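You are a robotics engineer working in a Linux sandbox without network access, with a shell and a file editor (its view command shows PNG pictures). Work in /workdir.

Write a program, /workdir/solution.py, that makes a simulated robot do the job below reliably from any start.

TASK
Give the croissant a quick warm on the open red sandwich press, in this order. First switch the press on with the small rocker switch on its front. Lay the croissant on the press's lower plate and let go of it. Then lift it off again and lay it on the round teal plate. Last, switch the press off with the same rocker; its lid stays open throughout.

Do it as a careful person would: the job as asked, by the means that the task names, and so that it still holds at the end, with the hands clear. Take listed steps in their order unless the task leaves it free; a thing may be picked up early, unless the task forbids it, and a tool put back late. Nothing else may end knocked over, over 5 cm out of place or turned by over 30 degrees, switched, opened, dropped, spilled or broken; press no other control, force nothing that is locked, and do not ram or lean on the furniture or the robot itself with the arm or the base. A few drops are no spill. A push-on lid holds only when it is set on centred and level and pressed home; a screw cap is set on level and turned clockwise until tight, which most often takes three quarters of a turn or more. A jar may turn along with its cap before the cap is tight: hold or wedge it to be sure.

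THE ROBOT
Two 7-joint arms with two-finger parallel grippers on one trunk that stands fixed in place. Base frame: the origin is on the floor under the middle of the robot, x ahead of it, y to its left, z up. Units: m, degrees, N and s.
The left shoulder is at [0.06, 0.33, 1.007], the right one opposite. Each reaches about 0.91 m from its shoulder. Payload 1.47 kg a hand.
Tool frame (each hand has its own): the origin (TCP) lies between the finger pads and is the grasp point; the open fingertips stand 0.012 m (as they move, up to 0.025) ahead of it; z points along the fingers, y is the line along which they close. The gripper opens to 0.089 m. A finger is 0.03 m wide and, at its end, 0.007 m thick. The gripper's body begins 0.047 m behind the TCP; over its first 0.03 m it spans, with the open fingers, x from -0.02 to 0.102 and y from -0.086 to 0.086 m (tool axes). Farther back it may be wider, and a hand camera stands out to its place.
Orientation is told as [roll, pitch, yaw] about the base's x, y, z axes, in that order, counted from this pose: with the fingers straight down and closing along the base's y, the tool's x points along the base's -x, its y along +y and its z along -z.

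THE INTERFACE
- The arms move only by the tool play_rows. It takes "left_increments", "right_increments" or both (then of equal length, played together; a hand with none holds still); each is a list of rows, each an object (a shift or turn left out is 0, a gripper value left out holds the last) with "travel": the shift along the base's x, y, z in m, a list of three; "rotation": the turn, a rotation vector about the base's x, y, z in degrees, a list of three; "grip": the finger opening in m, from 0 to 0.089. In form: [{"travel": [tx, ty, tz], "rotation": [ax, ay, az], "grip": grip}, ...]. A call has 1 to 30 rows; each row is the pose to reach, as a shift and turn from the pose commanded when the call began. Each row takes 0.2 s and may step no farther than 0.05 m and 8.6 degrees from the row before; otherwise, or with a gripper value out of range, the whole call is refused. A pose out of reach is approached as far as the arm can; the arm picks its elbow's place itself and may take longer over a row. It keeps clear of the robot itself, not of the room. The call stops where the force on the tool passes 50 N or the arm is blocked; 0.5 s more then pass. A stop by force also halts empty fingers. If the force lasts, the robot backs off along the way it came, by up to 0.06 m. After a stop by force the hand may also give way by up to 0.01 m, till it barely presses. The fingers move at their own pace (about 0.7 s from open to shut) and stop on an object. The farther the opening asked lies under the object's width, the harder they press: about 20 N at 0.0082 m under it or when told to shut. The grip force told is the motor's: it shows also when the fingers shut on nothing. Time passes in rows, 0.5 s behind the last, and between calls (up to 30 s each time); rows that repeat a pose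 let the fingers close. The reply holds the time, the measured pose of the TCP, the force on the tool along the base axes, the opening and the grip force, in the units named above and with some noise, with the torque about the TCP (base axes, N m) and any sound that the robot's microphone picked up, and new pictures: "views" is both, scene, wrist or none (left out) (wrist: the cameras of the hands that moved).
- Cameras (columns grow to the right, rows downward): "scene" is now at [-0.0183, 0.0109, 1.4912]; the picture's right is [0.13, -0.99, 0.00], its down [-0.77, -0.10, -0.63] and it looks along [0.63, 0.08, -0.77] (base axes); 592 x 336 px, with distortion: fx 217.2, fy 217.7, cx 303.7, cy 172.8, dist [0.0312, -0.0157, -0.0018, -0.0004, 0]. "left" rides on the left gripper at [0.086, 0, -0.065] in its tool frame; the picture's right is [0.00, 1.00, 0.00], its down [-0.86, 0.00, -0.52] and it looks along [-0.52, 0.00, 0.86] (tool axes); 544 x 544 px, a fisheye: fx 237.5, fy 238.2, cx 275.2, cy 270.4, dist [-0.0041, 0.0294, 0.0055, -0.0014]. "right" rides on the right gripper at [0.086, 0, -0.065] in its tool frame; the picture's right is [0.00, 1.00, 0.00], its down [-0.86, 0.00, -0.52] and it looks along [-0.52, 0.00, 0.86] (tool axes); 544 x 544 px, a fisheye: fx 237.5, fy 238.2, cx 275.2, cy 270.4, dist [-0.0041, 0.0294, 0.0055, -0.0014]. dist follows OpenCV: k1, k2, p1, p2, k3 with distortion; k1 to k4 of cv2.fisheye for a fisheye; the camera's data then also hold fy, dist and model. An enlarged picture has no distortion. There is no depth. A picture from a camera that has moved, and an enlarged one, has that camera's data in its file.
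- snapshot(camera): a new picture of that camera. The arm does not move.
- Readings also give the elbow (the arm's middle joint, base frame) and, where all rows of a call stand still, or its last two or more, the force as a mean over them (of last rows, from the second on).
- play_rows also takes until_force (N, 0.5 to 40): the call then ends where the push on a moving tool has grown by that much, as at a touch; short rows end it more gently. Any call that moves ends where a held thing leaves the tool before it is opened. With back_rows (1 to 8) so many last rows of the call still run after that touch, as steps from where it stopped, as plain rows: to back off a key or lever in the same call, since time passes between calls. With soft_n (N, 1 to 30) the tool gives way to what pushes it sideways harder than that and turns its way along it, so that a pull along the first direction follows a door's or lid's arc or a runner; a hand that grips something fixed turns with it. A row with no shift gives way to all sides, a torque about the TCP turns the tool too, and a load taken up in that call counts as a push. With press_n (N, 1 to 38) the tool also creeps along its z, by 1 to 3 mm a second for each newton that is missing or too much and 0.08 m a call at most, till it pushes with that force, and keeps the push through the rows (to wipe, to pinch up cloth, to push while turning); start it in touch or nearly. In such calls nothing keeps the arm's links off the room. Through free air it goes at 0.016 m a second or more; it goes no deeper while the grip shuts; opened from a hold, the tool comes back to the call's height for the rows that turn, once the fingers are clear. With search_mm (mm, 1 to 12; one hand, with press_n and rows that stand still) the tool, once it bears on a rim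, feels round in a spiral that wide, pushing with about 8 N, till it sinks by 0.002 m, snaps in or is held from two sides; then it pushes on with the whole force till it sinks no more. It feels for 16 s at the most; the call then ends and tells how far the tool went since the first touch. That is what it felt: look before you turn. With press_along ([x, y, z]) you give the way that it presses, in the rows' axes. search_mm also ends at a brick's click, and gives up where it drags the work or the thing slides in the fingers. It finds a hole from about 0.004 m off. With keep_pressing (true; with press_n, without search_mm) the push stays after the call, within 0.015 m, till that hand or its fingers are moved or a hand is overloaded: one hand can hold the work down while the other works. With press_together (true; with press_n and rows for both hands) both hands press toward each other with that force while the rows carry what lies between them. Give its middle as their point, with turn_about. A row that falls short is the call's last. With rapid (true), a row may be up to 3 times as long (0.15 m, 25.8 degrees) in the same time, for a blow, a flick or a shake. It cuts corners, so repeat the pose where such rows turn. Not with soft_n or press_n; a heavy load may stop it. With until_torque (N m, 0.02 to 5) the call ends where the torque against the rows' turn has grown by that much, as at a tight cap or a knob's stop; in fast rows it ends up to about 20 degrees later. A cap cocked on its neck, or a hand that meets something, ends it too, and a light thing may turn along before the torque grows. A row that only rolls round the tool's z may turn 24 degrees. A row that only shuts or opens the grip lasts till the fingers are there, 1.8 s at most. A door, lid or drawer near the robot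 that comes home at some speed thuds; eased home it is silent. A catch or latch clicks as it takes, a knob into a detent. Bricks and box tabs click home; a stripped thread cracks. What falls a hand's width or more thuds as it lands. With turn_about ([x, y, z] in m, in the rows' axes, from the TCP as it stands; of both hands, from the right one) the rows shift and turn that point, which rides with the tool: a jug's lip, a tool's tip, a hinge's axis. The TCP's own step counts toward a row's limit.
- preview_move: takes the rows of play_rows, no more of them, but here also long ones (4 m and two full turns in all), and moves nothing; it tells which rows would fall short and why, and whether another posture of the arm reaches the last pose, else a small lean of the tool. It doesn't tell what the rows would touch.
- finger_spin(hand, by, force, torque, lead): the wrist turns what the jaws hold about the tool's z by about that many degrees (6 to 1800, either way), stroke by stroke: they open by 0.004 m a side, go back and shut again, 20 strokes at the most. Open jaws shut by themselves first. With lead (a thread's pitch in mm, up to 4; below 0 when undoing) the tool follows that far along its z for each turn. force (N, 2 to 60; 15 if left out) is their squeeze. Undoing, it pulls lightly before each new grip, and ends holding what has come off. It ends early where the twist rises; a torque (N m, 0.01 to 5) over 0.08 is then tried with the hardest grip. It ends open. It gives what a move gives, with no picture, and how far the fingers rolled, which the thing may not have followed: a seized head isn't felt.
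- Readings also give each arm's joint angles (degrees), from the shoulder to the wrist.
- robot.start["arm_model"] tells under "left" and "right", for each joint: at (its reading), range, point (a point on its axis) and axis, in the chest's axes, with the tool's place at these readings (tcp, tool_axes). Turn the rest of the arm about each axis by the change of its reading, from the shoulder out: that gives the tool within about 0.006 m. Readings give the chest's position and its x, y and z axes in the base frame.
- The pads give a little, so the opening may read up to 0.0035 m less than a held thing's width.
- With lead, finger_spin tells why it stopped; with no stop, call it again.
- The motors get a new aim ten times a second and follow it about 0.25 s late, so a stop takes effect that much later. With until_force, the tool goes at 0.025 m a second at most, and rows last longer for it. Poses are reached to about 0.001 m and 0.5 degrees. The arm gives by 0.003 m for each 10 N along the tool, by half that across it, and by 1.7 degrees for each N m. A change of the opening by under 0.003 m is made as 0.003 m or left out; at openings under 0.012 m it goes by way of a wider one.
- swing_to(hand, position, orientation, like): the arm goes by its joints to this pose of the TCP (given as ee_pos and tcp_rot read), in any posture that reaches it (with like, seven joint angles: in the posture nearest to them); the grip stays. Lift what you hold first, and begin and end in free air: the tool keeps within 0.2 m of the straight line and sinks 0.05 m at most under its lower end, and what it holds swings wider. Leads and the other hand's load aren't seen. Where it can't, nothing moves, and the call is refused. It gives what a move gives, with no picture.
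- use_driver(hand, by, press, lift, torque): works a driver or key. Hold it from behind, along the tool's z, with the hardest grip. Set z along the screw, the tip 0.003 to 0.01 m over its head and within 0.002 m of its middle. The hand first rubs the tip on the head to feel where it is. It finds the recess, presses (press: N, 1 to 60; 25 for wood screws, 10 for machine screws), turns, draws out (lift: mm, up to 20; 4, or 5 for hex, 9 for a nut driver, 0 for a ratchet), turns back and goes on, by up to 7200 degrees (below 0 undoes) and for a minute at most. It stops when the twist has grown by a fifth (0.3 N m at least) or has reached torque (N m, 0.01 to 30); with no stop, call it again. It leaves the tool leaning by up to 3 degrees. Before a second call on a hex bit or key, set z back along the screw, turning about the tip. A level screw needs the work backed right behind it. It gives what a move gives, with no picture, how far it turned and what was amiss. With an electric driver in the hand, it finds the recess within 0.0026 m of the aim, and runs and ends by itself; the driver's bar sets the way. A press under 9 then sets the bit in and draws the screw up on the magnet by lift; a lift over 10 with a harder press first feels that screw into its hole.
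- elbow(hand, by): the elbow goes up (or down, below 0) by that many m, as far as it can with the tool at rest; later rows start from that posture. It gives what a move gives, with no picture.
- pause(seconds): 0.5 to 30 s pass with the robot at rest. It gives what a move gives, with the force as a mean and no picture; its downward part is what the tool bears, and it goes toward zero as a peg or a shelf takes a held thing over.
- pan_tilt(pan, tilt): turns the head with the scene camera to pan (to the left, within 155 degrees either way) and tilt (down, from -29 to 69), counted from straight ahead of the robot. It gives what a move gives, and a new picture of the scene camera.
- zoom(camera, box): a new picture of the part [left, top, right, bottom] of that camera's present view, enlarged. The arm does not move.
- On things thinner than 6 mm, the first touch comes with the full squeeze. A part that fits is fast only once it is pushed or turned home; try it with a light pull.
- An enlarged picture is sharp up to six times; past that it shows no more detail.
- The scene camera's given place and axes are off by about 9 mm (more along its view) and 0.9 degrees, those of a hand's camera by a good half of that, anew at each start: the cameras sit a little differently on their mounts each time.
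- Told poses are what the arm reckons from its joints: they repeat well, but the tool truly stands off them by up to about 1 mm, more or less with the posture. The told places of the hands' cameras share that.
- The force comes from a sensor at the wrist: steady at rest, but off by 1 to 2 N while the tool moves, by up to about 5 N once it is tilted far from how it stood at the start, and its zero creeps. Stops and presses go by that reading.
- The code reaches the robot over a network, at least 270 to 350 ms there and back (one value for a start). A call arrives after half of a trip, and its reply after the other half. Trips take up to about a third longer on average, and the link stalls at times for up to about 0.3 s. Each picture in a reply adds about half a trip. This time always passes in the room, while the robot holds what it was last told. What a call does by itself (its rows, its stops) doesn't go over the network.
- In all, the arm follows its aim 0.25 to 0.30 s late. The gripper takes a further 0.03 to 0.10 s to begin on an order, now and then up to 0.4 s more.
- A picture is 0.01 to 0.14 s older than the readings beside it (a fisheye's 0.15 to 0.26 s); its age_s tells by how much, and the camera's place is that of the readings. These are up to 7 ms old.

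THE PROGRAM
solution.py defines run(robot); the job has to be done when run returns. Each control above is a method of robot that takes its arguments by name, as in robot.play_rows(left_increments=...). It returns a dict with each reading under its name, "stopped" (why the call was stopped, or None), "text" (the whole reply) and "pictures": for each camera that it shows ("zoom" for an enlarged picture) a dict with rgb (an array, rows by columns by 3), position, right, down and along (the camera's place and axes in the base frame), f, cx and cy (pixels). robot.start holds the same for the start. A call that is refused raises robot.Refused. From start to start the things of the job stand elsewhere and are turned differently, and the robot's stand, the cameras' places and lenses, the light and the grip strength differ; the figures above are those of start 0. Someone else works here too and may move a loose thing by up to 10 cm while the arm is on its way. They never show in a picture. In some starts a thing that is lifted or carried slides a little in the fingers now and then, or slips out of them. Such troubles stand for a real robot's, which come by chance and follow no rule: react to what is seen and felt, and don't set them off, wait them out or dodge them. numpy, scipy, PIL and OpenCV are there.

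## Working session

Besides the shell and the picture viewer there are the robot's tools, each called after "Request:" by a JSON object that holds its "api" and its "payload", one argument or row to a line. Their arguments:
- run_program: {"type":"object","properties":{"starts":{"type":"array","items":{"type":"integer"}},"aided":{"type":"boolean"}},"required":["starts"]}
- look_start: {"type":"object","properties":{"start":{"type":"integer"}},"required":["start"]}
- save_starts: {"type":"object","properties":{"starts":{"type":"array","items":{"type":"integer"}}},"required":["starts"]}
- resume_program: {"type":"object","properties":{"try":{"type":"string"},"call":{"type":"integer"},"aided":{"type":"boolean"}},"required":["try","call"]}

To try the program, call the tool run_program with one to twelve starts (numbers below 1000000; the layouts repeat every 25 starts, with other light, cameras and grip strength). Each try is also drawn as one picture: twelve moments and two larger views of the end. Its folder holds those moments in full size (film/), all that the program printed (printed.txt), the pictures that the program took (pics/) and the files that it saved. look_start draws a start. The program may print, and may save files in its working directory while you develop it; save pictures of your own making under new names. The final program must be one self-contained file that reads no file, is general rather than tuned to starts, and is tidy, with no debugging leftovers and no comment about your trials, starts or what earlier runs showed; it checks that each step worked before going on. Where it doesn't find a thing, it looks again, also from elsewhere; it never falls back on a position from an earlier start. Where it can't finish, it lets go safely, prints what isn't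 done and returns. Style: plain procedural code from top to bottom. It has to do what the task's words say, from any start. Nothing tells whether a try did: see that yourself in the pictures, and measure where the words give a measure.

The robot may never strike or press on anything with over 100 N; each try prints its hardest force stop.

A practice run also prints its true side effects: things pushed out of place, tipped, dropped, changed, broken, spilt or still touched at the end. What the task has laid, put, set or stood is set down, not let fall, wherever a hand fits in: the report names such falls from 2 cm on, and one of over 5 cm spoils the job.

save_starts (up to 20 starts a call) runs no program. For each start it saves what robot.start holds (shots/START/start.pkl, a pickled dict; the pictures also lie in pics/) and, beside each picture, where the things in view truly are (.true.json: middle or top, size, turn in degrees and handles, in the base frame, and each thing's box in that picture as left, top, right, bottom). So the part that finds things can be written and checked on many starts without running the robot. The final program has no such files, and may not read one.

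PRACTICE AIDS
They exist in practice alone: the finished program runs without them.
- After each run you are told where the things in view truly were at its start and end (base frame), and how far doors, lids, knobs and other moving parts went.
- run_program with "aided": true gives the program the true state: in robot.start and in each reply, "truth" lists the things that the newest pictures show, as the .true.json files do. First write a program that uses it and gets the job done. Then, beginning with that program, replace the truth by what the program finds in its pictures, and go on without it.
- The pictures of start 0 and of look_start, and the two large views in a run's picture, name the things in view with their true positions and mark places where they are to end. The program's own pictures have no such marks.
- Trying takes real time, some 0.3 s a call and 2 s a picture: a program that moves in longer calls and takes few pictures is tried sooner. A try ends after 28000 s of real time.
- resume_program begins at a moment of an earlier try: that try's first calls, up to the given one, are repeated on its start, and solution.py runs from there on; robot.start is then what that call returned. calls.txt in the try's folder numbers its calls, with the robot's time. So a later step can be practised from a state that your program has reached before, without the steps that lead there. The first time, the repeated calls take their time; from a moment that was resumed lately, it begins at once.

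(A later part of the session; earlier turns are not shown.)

```bash
cd /workdir/dev; wc -l p*.py; cat build.sh; cat p1_head.py p2_see.py
```

```text
   14 p1_head.py
  360 p2_see.py
  248 p3_plan.py
  222 p4_move.py
  281 p5_job.py
 1125 total
#!/bin/sh
cd /workdir/dev
if [ "$1" = final ]; then cat p1_head.py p2_see.py p3_plan.py p4_move.py p5_job.py > ../solution.py
else cat p1_head.py p2_see.py p3_plan.py p4_move.py p5_job.py d_wrap.py $2 > ../solution.py; fi
python3 -m py_compile ../solution.py && wc -l ../solution.py
"""Warm the croissant on the open sandwich press and lay it on the teal plate.

Lengths are in metres and angles in degrees. A pose is a pair (position, axes) in the base frame.
The press's own frame has its origin under the middle of the lower plate, u towards the hinge,
v to the left and the height z of the base frame.
"""
import itertools

import cv2
import numpy as np
from scipy.ndimage import map_coordinates
from scipy.optimize import least_squares
from scipy.spatial.transform import Rotation, Slerp

WORKTOP = 0.9
UP = np.array([0.0, 0.0, 1.0])
HANDS = {'left': 1, 'right': -1}

# The sandwich press and the worktop's front edge, in the press's frame.
GRILL_HALF = (0.102, 0.135)
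GRILL_TOP = WORKTOP + 0.058
PRESS_FRONT = -0.1145
PRESS_SIDE = 0.15
WORKTOP_EDGE = -0.35
ROCKER_FACE = -0.123
ROCKER_MIDDLE = WORKTOP + 0.028
ROCKER_LEVER = 0.007
LAMP_LIT = 0.14
WARMING_SECONDS = 3

PLATE_RADIUS = 0.095
PLATE_WELL = WORKTOP + 0.006
PLATE_RIM = WORKTOP + 0.016

# The croissant is modelled as a slightly bent chain of flattened balls.
CROISSANT_HALF_HEIGHT = 0.027
CROISSANT_HALF_WIDTH = 0.032
CHAIN = np.array([[0.058 * part, 0.0166 * part ** 2, 0] for part in np.linspace(-1, 1, 15)])
CHAIN_RADIUS = CROISSANT_HALF_WIDTH - 0.019 * np.abs(np.linspace(-1, 1, 15)) ** 1.56


# ---------------------------------------------------------------- geometry

def turn(axes, degrees):
    return Rotation.from_euler(axes, degrees, degrees=True).as_matrix()


def heading_of(vector):
    return np.degrees(np.arctan2(vector[1], vector[0]))


def wrap(degrees, period=360):
    return (degrees + period / 2) % period - period / 2


def tool_axes(heading, tilt):
    """The fingers lean from straight down towards the heading, with the camera on top."""
    return turn('ZY', [heading, -tilt]) @ np.diag([1.0, -1.0, -1.0])


def to_base(frame, points):
    return frame[0] + np.asarray(points, float) @ frame[1].T


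def to_frame(frame, points):
    return (np.asarray(points, float) - frame[0]) @ frame[1]


def grid(*axes):
    return np.stack(np.meshgrid(*axes, indexing='ij'), -1).reshape(-1, len(axes)).astype(float)


# ---------------------------------------------------------------- pictures

def project(pic, points):
    """Columns and rows at which points of the base frame show; negative where they are out of view."""
    offset = np.asarray(points, float) - pic['position']
    x, y, z = offset @ pic['right'], offset @ pic['down'], offset @ pic['along']
    k = pic['dist']
    radius = np.hypot(x, y) + 1e-9
    angle = np.arctan2(radius, z)
    if pic['model'] == 'fisheye':
        bent = angle * (1 + k[0] * angle ** 2 + k[1] * angle ** 4 + k[2] * angle ** 6 + k[3] * angle ** 8)
        a, b = x * bent / radius, y * bent / radius
        seen = bent * pic['f'] < 0.485 * pic['rgb'].shape[1]
    else:
        seen = angle < 1.05
        a, b = x / np.where(seen, z, 1), y / np.where(seen, z, 1)
        r2 = a * a + b * b
        gain = 1 + k[0] * r2 + k[1] * r2 ** 2 + k[4] * r2 ** 3
        a, b = (a * gain + 2 * k[2] * a * b + k[3] * (r2 + 2 * a * a),
                b * gain + 2 * k[3] * a * b + k[2] * (r2 + 2 * b * b))
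    return np.where(seen, pic['cx'] + pic['f'] * a, -9), np.where(seen, pic['cy'] + pic['fy'] * b, -9)


def sight_lines(pic, pixels):
    """Unit vectors of the base frame through pixels given as (column, row)."""
    lens = np.array([[pic['f'], 0, pic['cx']], [0, pic['fy'], pic['cy']], [0, 0, 1]])
    undo = cv2.fisheye.undistortPoints if pic['model'] == 'fisheye' else cv2.undistortPoints
    flat = undo(np.asarray(pixels, float).reshape(-1, 1, 2), lens, np.asarray(pic['dist'], float))[:, 0]
    lines = flat[:, :1] * pic['right'] + flat[:, 1:] * pic['down'] + pic['along']
    return lines / np.linalg.norm(lines, axis=1, keepdims=True)


def on_level(pic, pixels, height):
    """Where the pixels lie if they are at this height."""
    lines = sight_lines(pic, pixels)
    return pic['position'] + lines * (height - pic['position'][2]) / np.minimum(lines[:, 2:], -0.05)


def sample(pic, layer, points, unseen=0.0):
    """The values of one of the picture's layers at points of the base frame."""
    columns, rows = project(pic, points)
    return map_coordinates(pic[layer], [rows, columns], order=1, cval=unseen)


def with_colours(picture):
    """The picture with layers for the colours that matter, taken relative to its own white."""
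    rgb = cv2.GaussianBlur(picture['rgb'].astype(np.float32), (0, 0), 0.7)
    spots = rgb[::4, ::4].reshape(-1, 3)
    paleness = spots.min(axis=1)
    low, high = np.percentile(paleness, [78, 95])
    white = np.median(spots[(paleness >= low) & (paleness <= high)], axis=0)
    hue, saturation, value = cv2.split(cv2.cvtColor(rgb / np.maximum(white, 1), cv2.COLOR_RGB2HSV))
    layers = {
        'value': value,
        'saturation': saturation,
        'dark': np.clip((0.58 - value) / 0.22, 0, 1) * np.clip((0.75 - saturation * (value > 0.25)) / 0.3, 0, 1),
        'red': ((hue < 12) | (hue > 330)) & (saturation > 0.42) & (value > 0.25),
        'crust': (hue > 13) & (hue < 52) & (saturation > 0.43) & (value > 0.25),
        'teal': (hue > 145) & (hue < 203) & (saturation > 0.13) & (value > 0.4),
        'pale': (saturation < 0.3) & (value > 0.68),
    }
    return {**picture, **{name: layer.astype(np.float32) for name, layer in layers.items()}}


def outlines(pic, layer, least_area):
    """The outlines of the largest patches of one colour, as pixels.

    Left out are the bites that shine and shadow leave, and where the edge of the view cuts a patch off.
    """
    half = np.array(pic[layer].shape[::-1]) / 2
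    view_shape = 2 if pic['model'] == 'fisheye' else np.inf
    mask = pic[layer].astype(np.uint8)
    mask = cv2.morphologyEx(mask, cv2.MORPH_OPEN, np.ones((3, 3), np.uint8))
    mask = cv2.morphologyEx(mask, cv2.MORPH_CLOSE, np.ones((5, 5), np.uint8))
    found = []
    for outline in sorted(cv2.findContours(mask, cv2.RETR_EXTERNAL, cv2.CHAIN_APPROX_NONE)[0], key=cv2.contourArea)[-5:]:
        area = cv2.contourArea(outline)
        hull = cv2.polylines(np.zeros_like(mask), [cv2.convexHull(outline)], True, 1, int(3 + np.sqrt(area) / 14))
        pixels = outline[hull[outline[:, 0, 1], outline[:, 0, 0]] > 0, 0]
        pixels = pixels[np.linalg.norm(pixels / half - 1, view_shape, axis=1) < 0.975]
        if area >= least_area and len(pixels) > 15:
            found.append(pixels)
    return found


# ---------------------------------------------------------------- finding things

def press_match(pic, guesses, gap):
    """How well each guess (x, y, heading) explains a black plate with a red front and a black lid."""
    depth, width = GRILL_HALF
    front = grid([-depth], np.linspace(-0.125, 0.125, 12), [GRILL_TOP - 0.009])
    back = grid([depth], [-0.13, -0.115, 0.115, 0.13], [GRILL_TOP - 0.003])
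    left = grid(np.linspace(-0.08, 0.09, 6), [width], [GRILL_TOP - 0.005])
    edge = np.vstack([front, back, left, left * [1, -1, 1]])
    outward = gap * np.repeat([[-1, 0, 0], [1, 0, 0], [0, 1, 0], [0, -1, 0]], [12, 4, 6, 6], axis=0)
    face = grid([PRESS_FRONT], np.linspace(-0.12, 0.12, 12), [ROCKER_MIDDLE + 0.004])
    plate = grid([-0.06, 0, 0.06], [-0.1, 0, 0.1], [GRILL_TOP])
    lid = grid([0.145], [-0.09, 0, 0.09], [GRILL_TOP + 0.08, GRILL_TOP + 0.12])
    axes = turn('z', guesses[:, 2:]).transpose(0, 2, 1)
    origins = guesses[:, None] * [1, 1, 0]

    def mean(layer, points, unseen=0.0):
        return sample(pic, layer, origins + points @ axes, unseen).mean(axis=1)

    return (0.45 * (mean('dark', edge - outward) - mean('dark', edge + outward, 1.0))
            + 0.3 * (mean('red', face) - mean('red', face - [0.025, 0, 0]))
            + 0.15 * mean('dark', plate) + 0.1 * mean('dark', lid))


def find_press(pic):
    """The press's frame and how well it fits (at most 1), or None."""
    rows, columns = np.nonzero(pic['red'])
    if len(rows) < 30:
        return None
    pixels = np.stack([columns, rows], axis=1)[::max(1, len(rows) // 120)]
    guesses = np.array([[*(spot - turn('z', heading) @ [PRESS_FRONT, v, 0])[:2], heading]
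                        for heading in range(-80, 81, 10) for v in (-0.09, -0.03, 0.03, 0.09)
                        for spot in on_level(pic, pixels, ROCKER_MIDDLE)])
    best = guesses[np.argmax(press_match(pic, guesses, 0.025))]
    steps = grid(*[np.arange(-3, 4)] * 3) * [1, 1, 350]
    for step, gap in ((0.008, 0.02), (0.004, 0.012), (0.002, 0.007), (0.001, 0.004), (0.0005, 0.003)):
        guesses = best + steps * step
        match = press_match(pic, guesses, gap)
        best = guesses[match > match.max() - 0.004].mean(axis=0)
    fit = press_match(pic, best[None], 0.012)[0]
    return {'frame': (best * [1, 1, 0], turn('z', best[2])), 'fit': fit} if fit > 0.6 else None


def find_rocker(pic, press):
    """The rocker is the red bump that stands out of the press's front: its v, or None."""
    us, vs = np.arange(-0.15, -0.09, 0.0005), np.arange(-0.135, 0.135, 0.0005)
    red = sample(pic, 'red', to_base(press, grid(us, vs, [ROCKER_MIDDLE]))).reshape(len(us), -1) > 0.5
    front = np.where(red.any(axis=0), us[red.argmax(axis=0)], us[-1])
    bump = [min(np.median(front[i - 26:i - 17]), np.median(front[i + 18:i + 27])) - np.median(front[i - 9:i + 10])
            for i in range(26, len(vs) - 26)]
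    if max(bump) < 0.0025:
        return None
    i = 26 + int(np.argmax(bump))
    near = slice(i - 26, i + 27)
    return vs[near][front[near] < front[i] + 0.5 * max(bump)].mean()


def camera_shift(pic, pose):
    """How far a hand camera sits from its told place (tool axes), by the outline of its open fingers."""
    inner, outer, tip = 0.0445, 0.0515, 0.0125
    edge = np.vstack([grid(np.linspace(-0.01, 0.01, 5), [inner], [tip]),
                      grid([0.0138], [0.047, 0.048, 0.049, 0.05], [tip - 0.0012]),
                      grid([0.015], [outer], np.linspace(0.003, 0.008, 3)),
                      grid([-0.015], [inner], np.linspace(-0.018, 0.006, 5))])
    outward = np.repeat([[0, -0.5, 0.7], [0.7, 0, 0.7], [0, 1, 0], [-0.7, -0.7, 0]], [5, 4, 3, 5], axis=0)
    edge, outward = (np.vstack([one, one * [1, -1, 1]]) for one in (edge, outward))
    best = np.zeros(3)
    for step, gap in ((0.002, 0.003), (0.0007, 0.0015), (0.0003, 0.001)):
        shifts = best + step * grid(*[np.arange(-6, 7)] * 3)
        inside, outside = (sample(pic, 'dark', to_base(pose, edge + side * gap * outward - shifts[:, None]))
                           for side in (-1, 1))
        match = (inside - outside).mean(axis=1)
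        best = shifts[match > match.max() - 0.01].mean(axis=0)
    return {'shift': best, 'fit': match.max()}


def lamp_glow(pic, press, rocker):
    """How much brighter the pilot lamp beside the rocker is than what lies left and right of it."""
    spots = grid(np.arange(-0.121, -0.109, 0.001), rocker + np.arange(0.02, 0.03, 0.001), [ROCKER_MIDDLE])
    left, middle, right = (sample(pic, 'value', to_base(press, spots + [0, aside, 0])) for aside in (0.007, 0, -0.007))
    return (middle - np.maximum(left, right)).max()


def find_plate(pic):
    """The middle of the teal plate's well and how much of its rim shows, or None."""
    patches = outlines(pic, 'teal', 80)
    if len(patches) > 1:
        patches.append(np.vstack(patches))
    spokes = turn('z', np.arange(0, 360, 5)[:, None])[:, :, 0]
    found = []
    for patch in patches:
        rim = on_level(pic, patch[::max(1, len(patch) // 200)], PLATE_RIM)[:, :2]
        guesses = np.median(rim, axis=0) + grid(*[np.arange(-0.1, 0.1, 0.005)] * 2)
        misses = np.linalg.norm(rim - guesses[:, None], axis=2) - PLATE_RADIUS
        guess = guesses[np.argmin(np.clip(np.abs(misses), 0, 0.01).sum(axis=1))]
        x, y = least_squares(lambda c: np.linalg.norm(rim - c, axis=1) - PLATE_RADIUS, guess,
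                             loss='cauchy', f_scale=0.003).x
        inside, outside = ([x, y, PLATE_RIM] + (PLATE_RADIUS + gap) * spokes for gap in (-0.01, 0.012))
        on_rim = (sample(pic, 'teal', inside) > 0.5) & (sample(pic, 'teal', outside, 1.0) < 0.5)
        if on_rim.mean() > 0.3 and np.median(sample(pic, 'value', inside)[on_rim]) > 0.5:
            found.append({'middle': np.array([x, y, PLATE_WELL]), 'fit': on_rim.mean()})
    return max(found, key=lambda plate: plate['fit'], default=None)


def chain_frame(shape):
    """The frame of the chain for a croissant (x, y, z, heading, dip, roll). Rolled on its side, it stands higher."""
    rise = (CROISSANT_HALF_WIDTH - CROISSANT_HALF_HEIGHT) * np.sin(np.radians(shape[5])) ** 2
    return shape[:3] + rise * UP, turn('ZYX', shape[3:])


def chain_gaps(shape, origin, lines):
    """How far each sight line passes outside a croissant."""
    middle, axes = chain_frame(shape)
    rounding = axes * [1, 1, CROISSANT_HALF_WIDTH / CROISSANT_HALF_HEIGHT]
    balls, lines = CHAIN - (origin - middle) @ rounding, lines @ rounding
    along = (lines @ balls.T) / np.linalg.norm(lines, axis=1, keepdims=True)
    return (np.sqrt(np.maximum((balls ** 2).sum(axis=1) - along ** 2, 0)) - CHAIN_RADIUS).min(axis=1)


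def support_height(world, spot):
    """The height of what lies under this spot: the press, the teal plate or the worktop."""
    u, v, _ = to_frame(world['press'], spot)
    if u > PRESS_FRONT and abs(v) < GRILL_HALF[1] + 0.01:
        return GRILL_TOP
    if world['plate'] is not None and np.linalg.norm(spot[:2] - world['plate'][:2]) < PLATE_RADIUS:
        return PLATE_WELL
    return WORKTOP


def lies_flat(world, frame):
    """Whether a croissant in this frame has one level surface right under its whole body."""
    body = to_base(frame, [[0, 0, 0], [0.045, 0, 0], [-0.045, 0, 0], [0, 0.018, 0], [0, -0.018, 0]])
    return all(abs(spot[2] - CROISSANT_HALF_HEIGHT - support_height(world, spot)) < 0.004 for spot in body)


def could_lie_at(world, middle):
    """Whether a croissant with this middle is over the worktop, and neither sunk into it nor far above it."""
    rise = middle[2] - CROISSANT_HALF_HEIGHT - WORKTOP
    return to_frame(world['press'], middle)[0] > WORKTOP_EDGE and -0.005 < rise < 0.075


def fit_croissant(pic, outline, guess, slack):
    """Fits the chain to an outline. Height and dip may leave the guess by about slack; in doubt it lies on its base."""
    lines = sight_lines(pic, outline[::max(1, len(outline) // 120)])
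    grain = 0.0012 + 0.004 * np.linalg.norm(guess[:3] - pic['position'])

    def misses(shape):
        gaps = chain_gaps(shape, pic['position'], lines) / grain
        hidden = -np.sqrt(np.log1p(gaps ** 2))
        return np.concatenate([np.where(gaps < 0, hidden, gaps), (shape[[2, 4]] - guess[[2, 4]]) / slack * 3,
                               [10 * np.sin(np.radians(shape[5]))]])

    fit = least_squares(misses, guess, x_scale=[0.01, 0.01, 0.01, 10, 10, 45], loss='soft_l1', f_scale=2, max_nfev=40)
    gaps = chain_gaps(fit.x, pic['position'], lines) / grain
    spine = to_base(chain_frame(fit.x), CHAIN)
    crust = sample(pic, 'crust', spine) > 0.3
    if crust.mean() < 0.45 or np.percentile(sample(pic, 'value', spine)[crust], 75) < 0.38:
        return None
    quality = np.mean(np.abs(gaps) < 1.5) - 2 * np.mean(gaps > 2.5) - 0.5 * np.mean(sample(pic, 'pale', spine))
    return {'frame': (fit.x[:3], turn('ZY', fit.x[3:5])), 'fit': quality, 'cost': fit.cost / len(lines)}


def find_croissant(world, pic):
    """The frame of the croissant where it lies (x along it) and how well it fits, or None."""
    found = []
    for outline in outlines(pic, 'crust', 60):
        fits = []
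        for height in np.array([WORKTOP, PLATE_WELL, GRILL_TOP]) + CROISSANT_HALF_HEIGHT:
            spots = on_level(pic, outline, height)
            middle = spots.mean(axis=0)
            if np.linalg.norm(middle[:2]) > 1.4 or not 0.04 < np.ptp(spots, axis=0).max() < 0.25:
                continue
            heading = heading_of(np.linalg.eigh(np.cov(spots[:, :2].T))[1][:, 1])
            fits += [fit_croissant(pic, outline, np.array([*middle, heading + swivel, 0, roll]), [0.0005, 0.5])
                     for swivel, roll in ((0, 0), (0, 90), (0, 180), (0, 270), (60, 0), (60, 180), (120, 0), (120, 180))]
        fits = sorted(filter(None, fits), key=lambda fit: fit['cost'])
        flat = [fit for fit in fits if fit['fit'] > 0.7 and lies_flat(world, fit['frame'])]
        if fits and not flat:
            middle, axes = fits[0]['frame']
            fits += [fit_croissant(pic, outline, np.array([*middle, heading_of(axes[:, 0]), dip, roll]), [0.03, 30])
                     for dip, roll in itertools.product((-15, 15), (0, 180))]
        likely = [fit for fit in flat or fits if fit and fit['fit'] > 0.35 and could_lie_at(world, fit['frame'][0])]
        if likely:
            best = min(likely, key=lambda fit: fit['cost'])
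            found.append({**best, 'fit': best['fit'] if flat else best['fit'] / 2})
    return max(found, key=lambda fit: fit['fit'], default=None)


def track_croissant(pic, expected):
    """The frame of a croissant that still lies much as expected, from a picture taken close to it, or None."""
    middle, axes = expected
    guess = [*middle, heading_of(axes[:, 0]), -np.degrees(np.arcsin(axes[2, 0]))]
    fits = [fit_croissant(pic, outline, np.array([*guess, roll]), [0.0005, 0.5])
            for outline in outlines(pic, 'crust', 2000) for roll in (0, 90, 180, 270)]
    return min((fit for fit in fits if fit and fit['fit'] > 0.35), default=None,
               key=lambda fit: fit['cost'] + 15 * np.linalg.norm(fit['frame'][0] - middle))


def find_neighbour(views, side):
    """The front (u) and near side (v) of a dark appliance on one side of the press, or None.

    Each view is a picture and the press's frame in it. Only what is dark in two views stands on the worktop.
    Its side is taken from the nearest view, at the line of shadow along its foot.
    """
    us, vs = np.arange(-0.24, 0.12, 0.002), side * np.arange(0.21, 0.75, 0.002)
    spots = grid(us, vs, [WORKTOP + 0.012])
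    votes = sum((sample(pic, 'value', to_base(press, spots), 1.0) < 0.36)
                * (sample(pic, 'saturation', to_base(press, spots)) < 0.45) for pic, press in views)
    dark = (votes >= min(2, len(views))).reshape(len(us), -1).astype(np.uint8)
    dark = cv2.morphologyEx(dark, cv2.MORPH_OPEN, np.ones((7, 7), np.uint8)).ravel() > 0
    if dark.sum() < 60:
        return None
    front, rough = spots[dark, 0].min(), side * (side * spots[dark, 1]).min()
    pic, press = min(views, key=lambda view: np.linalg.norm(to_base(view[1], [front, rough, WORKTOP]) - view[0]['position']))
    vs = rough + side * np.arange(-0.06, 0.008, 0.001)
    foot = to_base(press, grid(front + np.arange(0.01, 0.2, 0.004), vs, [WORKTOP + 0.012]))
    return front, vs[sample(pic, 'value', foot, 1.0).reshape(-1, len(vs)).mean(axis=0).argmin()]
```

```bash
cd /workdir/dev; cat p3_plan.py p4_move.py
```

```text
# ---------------------------------------------------------------- planning

SHOULDER = np.array([0.06, 0.33, 1.007])
WRIST_BEHIND_TCP = 0.247
WRIST_ASIDE = 0.076
LONGEST_ARM = 0.643
SHORTEST_ARM = 0.26
OPEN = 0.089
HOVER = 0.065
SOFT_HOLD = 0.056
SLACK_GRIP = 2.0
CARRY_HEIGHT = 0.025
LEADING_EDGE = np.array([0.015, 0.0, 0.025])
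LOWEST_EDGE = np.array([-0.015, 0.0, 0.025])


def hand_balls(opening):
    """The gripper as balls (x, y, z, radius) in its tool frame."""
    half = opening / 2
    tip = 0.025 - 0.013 * (opening / OPEN) ** 4
    side = np.array([[0.0115, half + 0.0035, tip - 0.0035, 0.0035], [-0.0115, half + 0.0035, tip - 0.0035, 0.0035],
                     [0.008, half + 0.007, tip - 0.018, 0.007], [-0.008, half + 0.007, tip - 0.018, 0.007],
                     [0, half + 0.008, tip - 0.042, 0.014], [0, 0.027 + 0.82 * half, tip - 0.06, 0.014],
                     [0, 0.046 + 0.64 * half, tip - 0.077, 0.012],
                     [0.012, 0.04, -0.058, 0.014], [-0.01, 0.04, -0.058, 0.014], [-0.01, 0.014, -0.058, 0.014],
                     [0, 0.02, -0.095, 0.034], [0, 0.014, -0.135, 0.037]])
    middle = np.array([[-0.043, 0, -0.092, 0.018], [-0.043, 0, -0.108, 0.018], [0.094, 0, -0.082, 0.023],
                       [0.06, 0, -0.11, 0.012], [0, 0, -0.175, 0.05], [0, 0, -0.25, 0.047]])
    return np.vstack([side, side * [1, -1, 1, 1], middle])


def croissant_balls(frame):
    """The croissant as balls in the coordinates that its frame is given in."""
    middles = to_base(frame, CHAIN[::2] * [1, 0, 0])
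    return np.column_stack([middles, np.full(len(middles), CROISSANT_HALF_HEIGHT)])


def obstacles(world):
    """What stands on the worktop, as boxes (lowest corner, highest corner) in the press's frame."""
    boxes = [([PRESS_FRONT - 0.004, -PRESS_SIDE - 0.003, 0], [0.2, PRESS_SIDE + 0.003, GRILL_TOP]),
             ([0.1, -0.16, 0], [0.3, 0.16, WORKTOP + 0.4]),
             ([0.21, -2, 0], [1, 2, 2])]
    for front, side in world['neighbours']:
        low, high = sorted([side - 0.002 * np.sign(side), 2 * np.sign(side)])
        boxes += [([front - 0.008, low, 0], [1, high, WORKTOP + 0.3]),
                  ([front - 0.06, low, WORKTOP + 0.2], [1, high, WORKTOP + 0.28])]
    if world['plate'] is not None:
        u, v, _ = to_frame(world['press'], world['plate'])
        boxes.append(([u - 0.09, v - 0.09, 0], [u + 0.09, v + 0.09, (PLATE_WELL + PLATE_RIM) / 2]))
    return np.array(boxes, float)


def room_for(world, hand, positions, axes, balls, avoid=None):
    """For each tool pose: the reach left over, the gap over things below and the gap to things beside it."""
    shoulder = SHOULDER * [1, HANDS[hand], 1]
    along = axes[:, :, 2]
    flange = positions - WRIST_BEHIND_TCP * along
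    inward = shoulder - flange
    inward -= along * (inward * along).sum(axis=1, keepdims=True)
    inward /= np.linalg.norm(inward, axis=1, keepdims=True)
    stretch = np.linalg.norm(flange + WRIST_ASIDE * inward - shoulder, axis=1)
    facing = heading_of((axes[:, :, 0] + along).T) - heading_of((positions - shoulder).T)
    reach = np.where((stretch > SHORTEST_ARM) & (np.abs(wrap(facing)) < 105), LONGEST_ARM - stretch, -1)

    usable = reach > -0.01
    wrists = np.stack([flange + WRIST_ASIDE * (np.cos(a) * inward + np.sin(a) * np.cross(along, inward))
                       for a in (-1, 0, 1)], axis=1)[usable]
    forearms = [wrists + part * (shoulder - wrists) for part in (0, 0.13, 0.26)]
    centres = np.concatenate([positions[usable, None] + balls[:, :3] @ axes[usable].transpose(0, 2, 1), *forearms], axis=1)
    radii = np.concatenate([balls[:, 3], np.full(9, 0.05)])
    below, beside = np.full(len(reach), -1.0), np.full(len(reach), -1.0)
    low, near = centres[:, :, 2] - WORKTOP, np.ones(centres.shape[:2])
    u, v, z = to_frame(world['press'], centres).astype(np.float32).transpose(2, 0, 1)
    for lowest, highest in obstacles(world):
        gap = np.sqrt(sum(np.maximum(np.maximum(lowest[i] - c, c - highest[i]), 0) ** 2 for i, c in enumerate((u, v, z))))
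        if highest[2] <= GRILL_TOP:
            low = np.minimum(low, gap)
        else:
            near = np.minimum(near, gap)
    if avoid is not None:
        for ball in croissant_balls(avoid):
            near = np.minimum(near, np.linalg.norm(centres - ball[:3], axis=2) - ball[3] - 0.005)
    below[usable], beside[usable] = (low - radii).min(axis=1), (near - radii).min(axis=1)
    return reach, below, beside, wrap(facing)


def pose_cost(world, hand, positions, axes, balls, avoid=None):
    """Low for tool poses with reach and room to spare, infinite for impossible ones."""
    reach, below, beside, facing = room_for(world, hand, positions, axes, balls, avoid)
    cost = (1.5 * np.maximum(1 - reach / 0.04, 0) ** 2 + 2 * np.maximum(1 - beside / 0.03, 0) ** 2
            + np.maximum(1 - below / 0.007, 0) ** 2 + 0.5 * (facing / 90) ** 2)
    return np.where((reach > 0) & (below > 0.001) & (beside > 0), cost, np.inf)


def all_grasps():
    """Ways to hold the croissant across its middle: tool poses in its frame, the way out, the opening and a cost."""
    end, pitch, roll, skew = grid([0, 180], [0, 15, 25, 35, 42, 49, 55], [-27, -20, -10, 0, 10, 20, 27], [-20, -10, 0, 10, 20]).T
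    axes = turn('ZXY', np.column_stack([end + skew, roll, -pitch])) @ np.diag([1.0, -1.0, -1.0])
    depth = 0.007 + 0.007 * np.minimum((pitch / 55) ** 4 + np.abs(roll) / 27, 1)
    out = turn('ZXY', np.column_stack([end + skew, roll, -0.4 * pitch]))[:, :, 2]
    return {'position': 0.002 * axes[:, :, 0] - depth[:, None] * axes[:, :, 2], 'axes': axes, 'out': out,
            'hold': SOFT_HOLD + 0.002 * (skew / 20) ** 2,
            'cost': 1.5 * (roll / 27) ** 2 + 2.5 * (skew / 20) ** 2 + np.abs(roll * skew) / 200 + 0.5 * (pitch / 55) ** 6}


GRASPS = all_grasps()


def grasp_costs(world, hand, frames, chosen=slice(None)):
    """The cost of each chosen grasp (columns) on a croissant in each of the frames (rows)."""
    middles, turns = np.array([frame[0] for frame in frames]), np.array([frame[1] for frame in frames])
    positions = (middles[:, None] + GRASPS['position'][chosen] @ turns.transpose(0, 2, 1)).reshape(-1, 3)
    axes = (turns[:, None] @ GRASPS['axes'][chosen]).reshape(-1, 3, 3)
    out = (GRASPS['out'][chosen] @ turns.transpose(0, 2, 1)).reshape(-1, 3)
    closed = hand_balls(0.062)
    cost = pose_cost(world, hand, positions, axes, np.vstack([hand_balls(OPEN), closed[closed[:, 2] > 0.012]]))
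    usable = np.isfinite(cost)
    cost[usable] += 0.3 * pose_cost(world, hand, (positions + HOVER * out)[usable], axes[usable], hand_balls(OPEN))
    return cost.reshape(len(frames), -1)


def lying_frames(spots):
    """Croissant frames at each spot, turned every way."""
    return [(spot + CROISSANT_HALF_HEIGHT * UP, turn('z', heading)) for spot in spots for heading in range(0, 360, 10)]


def plate_goals(world):
    frames = lying_frames([world['plate']])
    return frames, np.zeros(len(frames))


def grill_goals(world):
    """Places on the lower plate, each with the cost of being off its middle and of going on to the teal plate."""
    frames = lying_frames(to_base(world['press'], grid([-0.04, -0.025, -0.005], np.linspace(-0.06, 0.06, 5), [GRILL_TOP])))
    ends = np.array([to_frame(world['press'], to_base(frame, [[-0.068, 0, 0], [0.068, 0, 0]])) for frame in frames])
    frames = [frame for frame, pair in zip(frames, ends) if (np.abs(pair[:, :2]) < GRILL_HALF).all()]
    offsets = np.array([to_frame(world['press'], frame[0])[:2] for frame in frames])
    return frames, 0.3 * ((offsets / [0.04, 0.06]) ** 2).sum(axis=1) + onward_costs(world, frames, plate_goals(world))


def stopovers(world, goals):
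    """Places to put the croissant down in between, each with the cost of going on to one of the goals."""
    if support_height(world, world['croissant'][0]) == GRILL_TOP:
        spots = to_base(world['press'], grid([-0.035], [-0.03, 0.0, 0.04], [GRILL_TOP]))
    else:
        spots = to_base(world['press'], grid([-0.24], [-0.28, 0.0, 0.08], [WORKTOP]))
    frames = lying_frames([spot for spot in spots if np.linalg.norm(spot - world['plate']) > PLATE_RADIUS + 0.075])
    return frames, onward_costs(world, frames, goals)


def onward_costs(world, frames, goals):
    """For a croissant in each of the frames, the cost of the best way to move it to one of the goals."""
    plain = np.nonzero(GRASPS['cost'] < 1.3)[0]
    costs = []
    for hand in HANDS:
        placing = (grasp_costs(world, hand, goals[0], plain) + goals[1][:, None]).min(axis=0)
        usable = np.isfinite(placing)
        if usable.any():
            costs.append((grasp_costs(world, hand, frames, plain[usable]) + (placing + GRASPS['cost'][plain])[usable]).min(axis=1))
    return np.min(costs, axis=0) if costs else np.full(len(frames), np.inf)


def setback_costs(world, hand, croissant):
    """For each grasp, a cost for being like those that have failed on the croissant where it lies."""
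    costs = np.zeros(len(GRASPS['cost']))
    for position, axes in world['setbacks'][hand]:
        if np.linalg.norm(position - croissant[0]) < 0.04:
            unlike = np.degrees(Rotation.from_matrix(croissant[1] @ GRASPS['axes'] @ axes.T).magnitude())
            costs += 1.5 * np.exp(-(unlike / 15) ** 2)
    return costs


def transfer_options(world, croissant, goals):
    """(cost, hand, grasp, goal frame) for moving the croissant to one of the goals, the best first."""
    frames = [frame for frame, cost in zip(*goals) if np.isfinite(cost)]
    options = []
    for hand in HANDS:
        taking = grasp_costs(world, hand, [croissant])[0] + GRASPS['cost'] + setback_costs(world, hand, croissant)
        usable = np.array([grasp for grasp in np.argsort(taking)[:80] if np.isfinite(taking[grasp])])
        if len(usable) == 0 or not frames:
            continue
        swivel = np.abs(wrap(np.array([heading_of(frame[1][:, 0]) for frame in frames]) - heading_of(croissant[1][:, 0])))
        total = grasp_costs(world, hand, frames, usable) + taking[usable]
        total += (goals[1][np.isfinite(goals[1])] + 0.2 * (swivel / 90) ** 2 + 3 * (swivel > 150))[:, None]
        options += [(costs.min(), hand, grasp, frames[costs.argmin()]) for grasp, costs in zip(usable, total.T)]
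    return sorted((option for option in options if np.isfinite(option[0])), key=lambda option: option[0])


def between(start, end, parts):
    """Tool axes these parts of the way from start to end."""
    swivel = Rotation.from_matrix(end @ start.T).as_rotvec()
    return Rotation.from_rotvec(np.outer(parts, swivel)).as_matrix() @ start


def find_route(world, hand, start, end, balls, avoid=None, low=False):
    """Tool poses from start to end that keep clear of everything, by way of one corner if need be, or None.

    Narrow gaps are allowed only near an end that has them too.
    """
    end_positions, end_axes = map(np.array, zip(start, end))
    end_reach, end_below, end_beside, _ = room_for(world, hand, end_positions, end_axes, balls, avoid)
    lifts = np.arange(0, 0.161, 0.01 if low else 0.02)
    corners = [((start[0] + end[0]) / 2 + world['press'][1] @ [u, v, 0], part) for u, v, part in
               sorted(grid([0, 0.05, -0.05, -0.1, -0.16, -0.23], [0, -0.08, 0.08, -0.16, 0.16], [0.5, 0, 1]).tolist(),
                      key=lambda way: np.hypot(way[0], way[1]) + 0.1 * abs(way[2] - 0.5))]
    parts = np.linspace(0, 1, 25)
    for corner, part in corners:
        positions = np.column_stack([np.interp(parts, [0, 0.5, 1], column) for column in zip(start[0], corner, end[0])])
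        widening = 0.2 * np.linalg.norm(positions[:, None] - end_positions, axis=2) - 0.001
        need_reach = np.minimum((end_reach + widening).min(axis=1), 0)
        need_below = np.clip((end_below + widening).min(axis=1), 0.01, 0.02)
        need_beside = np.minimum((np.maximum(end_beside, -0.01) + widening).min(axis=1), 0.025)
        if low:
            positions[:, 2] = min(start[0][2], end[0][2])
        axes = between(start[1], end[1], np.interp(parts, [0, 0.5, 1], [0, part, 1]))
        lifted = (positions[:, None] + np.outer(lifts, UP)).reshape(-1, 3)
        room = room_for(world, hand, lifted, np.repeat(axes, len(lifts), axis=0), balls, avoid)
        reach, below, beside, _ = (measure.reshape(len(parts), -1) for measure in room)
        free = (reach > need_reach[:, None]) & (below > need_below[:, None]) & (beside > need_beside[:, None])
        needed = np.pad(free.argmax(axis=1), 1, 'edge')
        chosen = np.maximum(needed[1:-1], np.maximum(needed[:-2], needed[2:]))
        if free[np.arange(len(parts)), chosen].all():
            positions[:, 2] += lifts[chosen]
            return [*zip(positions, axes), end]
    return None


def grasp_pose(frame, grasp, out=0.0):
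    """The tool's pose for a grasp on a croissant in this frame, or that far out from it."""
    return to_base(frame, GRASPS['position'][grasp] + out * GRASPS['out'][grasp]), frame[1] @ GRASPS['axes'][grasp]


def pushing_pose(world, tilt, edge, spot):
    """The pose of a shut hand that has this edge of its fingertips at a spot of the press's frame."""
    axes = world['press'][1] @ tool_axes(0, tilt)
    return to_base(world['press'], spot) - axes @ edge, axes


def choose_pusher(world, edge, spot):
    """The best (hand, tilt) for lowering this edge of the shut fingertips to a spot of the press's frame, or None."""
    options = []
    for hand, tilt in itertools.product(HANDS, range(15, 51, 5)):
        poses = [pushing_pose(world, tilt, edge, spot + rise * UP) for rise in (0, 0.03, HOVER)]
        costs = pose_cost(world, hand, *map(np.array, zip(*poses)), hand_balls(0), world['croissant'])
        options.append((costs.max() + 0.02 * abs(tilt - 25), hand, tilt))
    return min(options)[1:] if np.isfinite(min(options)[0]) else None


# ---------------------------------------------------------------- moving

FREE_STEP = 0.025
CARRY_STEP = 0.015
GENTLE_STEP = 0.0015
ROWS_A_CALL = 28
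TOLD_ZERO_AXES = np.diag([-1.0, 1.0, -1.0])


def order(world, control, **arguments):
    """Uses one of the robot's controls and keeps the readings of its reply. A refusal counts as a stop."""
    robot = world['robot']
    try:
        reply = getattr(robot, control)(**arguments)
    except robot.Refused as refusal:
        return {'stopped': str(refusal), 'text': ''}
    world['readings'] = {**world['readings'], **reply}
    return reply


def pose_of(world, hand):
    readings = world['readings']
    return np.array(readings[f'{hand}_ee_pos']), turn('xyz', readings[f'{hand}_tcp_rot']) @ TOLD_ZERO_AXES


def shifted(pose, offset):
    return pose[0] + offset, pose[1]


def degrees_between(first, second):
    return np.degrees(Rotation.from_matrix(first[1] @ second[1].T).magnitude())


def is_near(first, second, distance, degrees):
    return np.linalg.norm(first[0] - second[0]) < distance and degrees_between(first, second) < degrees


def rows_for(world, hand, poses):
    position, axes = pose_of(world, hand)
    rows = [{'travel': (pose[0] - position).tolist(),
             'rotation': Rotation.from_matrix(pose[1] @ axes.T).as_rotvec(degrees=True).tolist()} for pose in poses]
    return {f'{hand}_increments': rows}


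def in_steps(poses, step):
    """Poses along a route, at most this far apart and turned by at most 2 degrees plus 2 for each centimetre."""
    positions = np.array([pose[0] for pose in poses])
    turns = Rotation.from_matrix([pose[1] for pose in poses])
    swivels = np.degrees((turns[1:] * turns[:-1].inv()).magnitude())
    rows = np.maximum(np.linalg.norm(np.diff(positions, axis=0), axis=1) / step, swivels / (2 + 200 * step))
    times = np.concatenate([[0], np.cumsum(rows + 1e-6)])
    ticks = np.linspace(0, times[-1], int(np.ceil(times[-1])) + 1)[1:]
    return list(zip(np.column_stack([np.interp(ticks, times, column) for column in positions.T]),
                    Slerp(times, turns)(ticks).as_matrix()))


def follow(world, hand, poses, step=FREE_STEP, **guard):
    """Moves a hand through the poses. True if it got to the last one without a stop."""
    steps = in_steps([pose_of(world, hand), *poses], step)
    for first in range(0, len(steps), ROWS_A_CALL):
        part = steps[first:first + ROWS_A_CALL]
        reply = order(world, 'play_rows', **rows_for(world, hand, part), **guard)
        if reply['stopped'] or not is_near(pose_of(world, hand), part[-1], 0.006, 1.5):
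            return False
    return True


def would_reach(world, hand, poses):
    reply = order(world, 'preview_move', **rows_for(world, hand, poses))
    return not reply['stopped'] and 'would fall short' not in reply['text']


def set_fingers(world, hand, opening):
    if abs(world['readings'][f'{hand}_gripper_width'] - opening) > 0.002:
        order(world, 'play_rows', **{f'{hand}_increments': [{'grip': float(opening)}]})


def free_route(world, hand, pose):
    """A route for the empty hand that leaves the croissant alone, or None."""
    balls = hand_balls(world['readings'][f'{hand}_gripper_width'])
    return find_route(world, hand, pose_of(world, hand), pose, balls, world['croissant'])


def go_to(world, hand, pose):
    route = free_route(world, hand, pose)
    return route is not None and would_reach(world, hand, route) and follow(world, hand, route)


def park(world, hand):
    """Takes a hand back beside the trunk, from where its camera overlooks the worktop."""
    side = HANDS[hand]
    parked = np.array([0.38, 0.42 * side, 1.22]), tool_axes(-5 * side, 45)
    if is_near(pose_of(world, hand), parked, 0.02, 5):
        return
    if world['press'] is not None and not go_to(world, hand, parked):
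        position, axes = pose_of(world, hand)
        back = position - 0.05 * axes[:, 2] + 0.04 * UP
        follow(world, hand, [(back, axes), (back + [-0.1, 0, 0.1], axes)], until_force=10)
    orientation = Rotation.from_matrix(parked[1] @ TOLD_ZERO_AXES).as_euler('xyz', degrees=True)
    order(world, 'swing_to', hand=hand, position=parked[0].tolist(), orientation=orientation.tolist(),
          like=[-20 * side, -35, 0, 125, 0, 55, 0])


def other(hand):
    return 'left' if hand == 'right' else 'right'


def make_way_for(world, hand):
    park(world, other(hand))


# ---------------------------------------------------------------- looking around

def look(world, camera):
    """A new picture, with a hand camera's place corrected as far as it has been measured."""
    pic = with_colours(order(world, 'snapshot', camera=camera)['pictures'][camera])
    if camera in HANDS:
        pic['position'] = pic['position'] + pose_of(world, camera)[1] @ world['camera_shift'][camera]
    return pic


def note_plate(world, plate):
    if plate:
        world['plate'] = plate['middle']
    return plate is not None


def note_croissant(world, croissant):
    """Keeps a newly found frame of the croissant, with its ends told apart as before."""
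    if croissant:
        middle, axes = croissant['frame']
        flipped = world['croissant'] is not None and axes[:, 0] @ world['croissant'][1][:, 0] < 0
        world['croissant'] = middle, axes * [-1, -1, 1] if flipped else axes
    return croissant is not None


def note_loose_things(world, pic):
    """Takes the places of the teal plate and the croissant from a picture. True if it shows the croissant."""
    note_plate(world, find_plate(pic))
    return note_croissant(world, find_croissant(world, pic))


def survey(world):
    """Looks for the things that aren't known, from the parked hands and with the head turned further and further."""
    for hand in ('left', 'right', 'left'):
        park(world, hand)
    pics = [look(world, hand) for hand in HANDS]
    for pan, tilt in ((0, 42), (35, 42), (-35, 42), (0, 28), (70, 42), (-70, 42)):
        pics.append(with_colours(order(world, 'pan_tilt', pan=pan, tilt=tilt)['pictures']['scene']))
        if world['press'] is None:
            world['views'] = [(pic, press['frame']) for pic in pics for press in [find_press(pic)] if press]
            if not world['views']:
                continue
            world['press'] = min(world['views'], key=lambda view: np.linalg.norm(view[1][0] - view[0]['position']))[1]
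        if world['plate'] is None:
            note_plate(world, best_found(pics, find_plate))
        if world['croissant'] is None:
            note_croissant(world, best_found(pics, lambda pic: find_croissant(world, pic)))
        if world['plate'] is not None and world['croissant'] is not None:
            return True
    return False


def best_found(pics, finder):
    return max(filter(None, map(finder, pics)), key=lambda thing: thing['fit'], default=None)


def note_neighbours(world):
    """Keeps the hands out of the appliances beside the press, and out of the space beyond the teal plate."""
    v = to_frame(world['press'], world['plate'])[1]
    seen = [find_neighbour(world['views'], side) for side in (-1, 1)]
    world['neighbours'] = [*filter(None, seen), (PRESS_FRONT - 0.03, v + np.sign(v) * (PLATE_RADIUS + 0.02))]


def inspect_press(world, hand, v):
    """Looks at the press's front from close by, and measures where the hand's camera sits. Gives the picture, or None."""
    make_way_for(world, hand)
    set_fingers(world, hand, OPEN)
    if not go_to(world, hand, (to_base(world['press'], [-0.24, v, WORKTOP + 0.14]), world['press'][1] @ tool_axes(0, 40))):
        return None
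    pic, pose = look(world, hand), pose_of(world, hand)
    measured = camera_shift(pic, pose)
    if measured['fit'] > 0.5:
        world['camera_shift'][hand] = world['camera_shift'][hand] + measured['shift']
        pic['position'] = pic['position'] + pose[1] @ measured['shift']
    press = find_press(pic)
    if press is None:
        return None
    world['press'] = press['frame']
    rocker = find_rocker(pic, world['press'])
    if rocker is not None:
        world['rocker'] = rocker
    note_loose_things(world, pic)
    return pic


def get_bearings(world):
    """Finds the things of the job from afar, then the press's exact place and its rocker from close by."""
    if not survey(world):
        return False
    note_neighbours(world)
    for viewpoints in ((('left', 0.12), ('right', -0.09)), (('left', -0.07), ('right', 0.07))):
        for hand, v in viewpoints:
            pic = inspect_press(world, hand, v)
            if pic:
                world['views'].append((pic, world['press']))
        if world['rocker'] is not None:
            note_neighbours(world)
            return True
    return False


def find_again(world, hand):
    """Looks for the croissant with this hand's camera, and if that fails with all cameras."""
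    if note_loose_things(world, look(world, hand)):
        return True
    make_way_for(world, hand)
    park(world, hand)
    world['croissant'] = None
    return survey(world)
```

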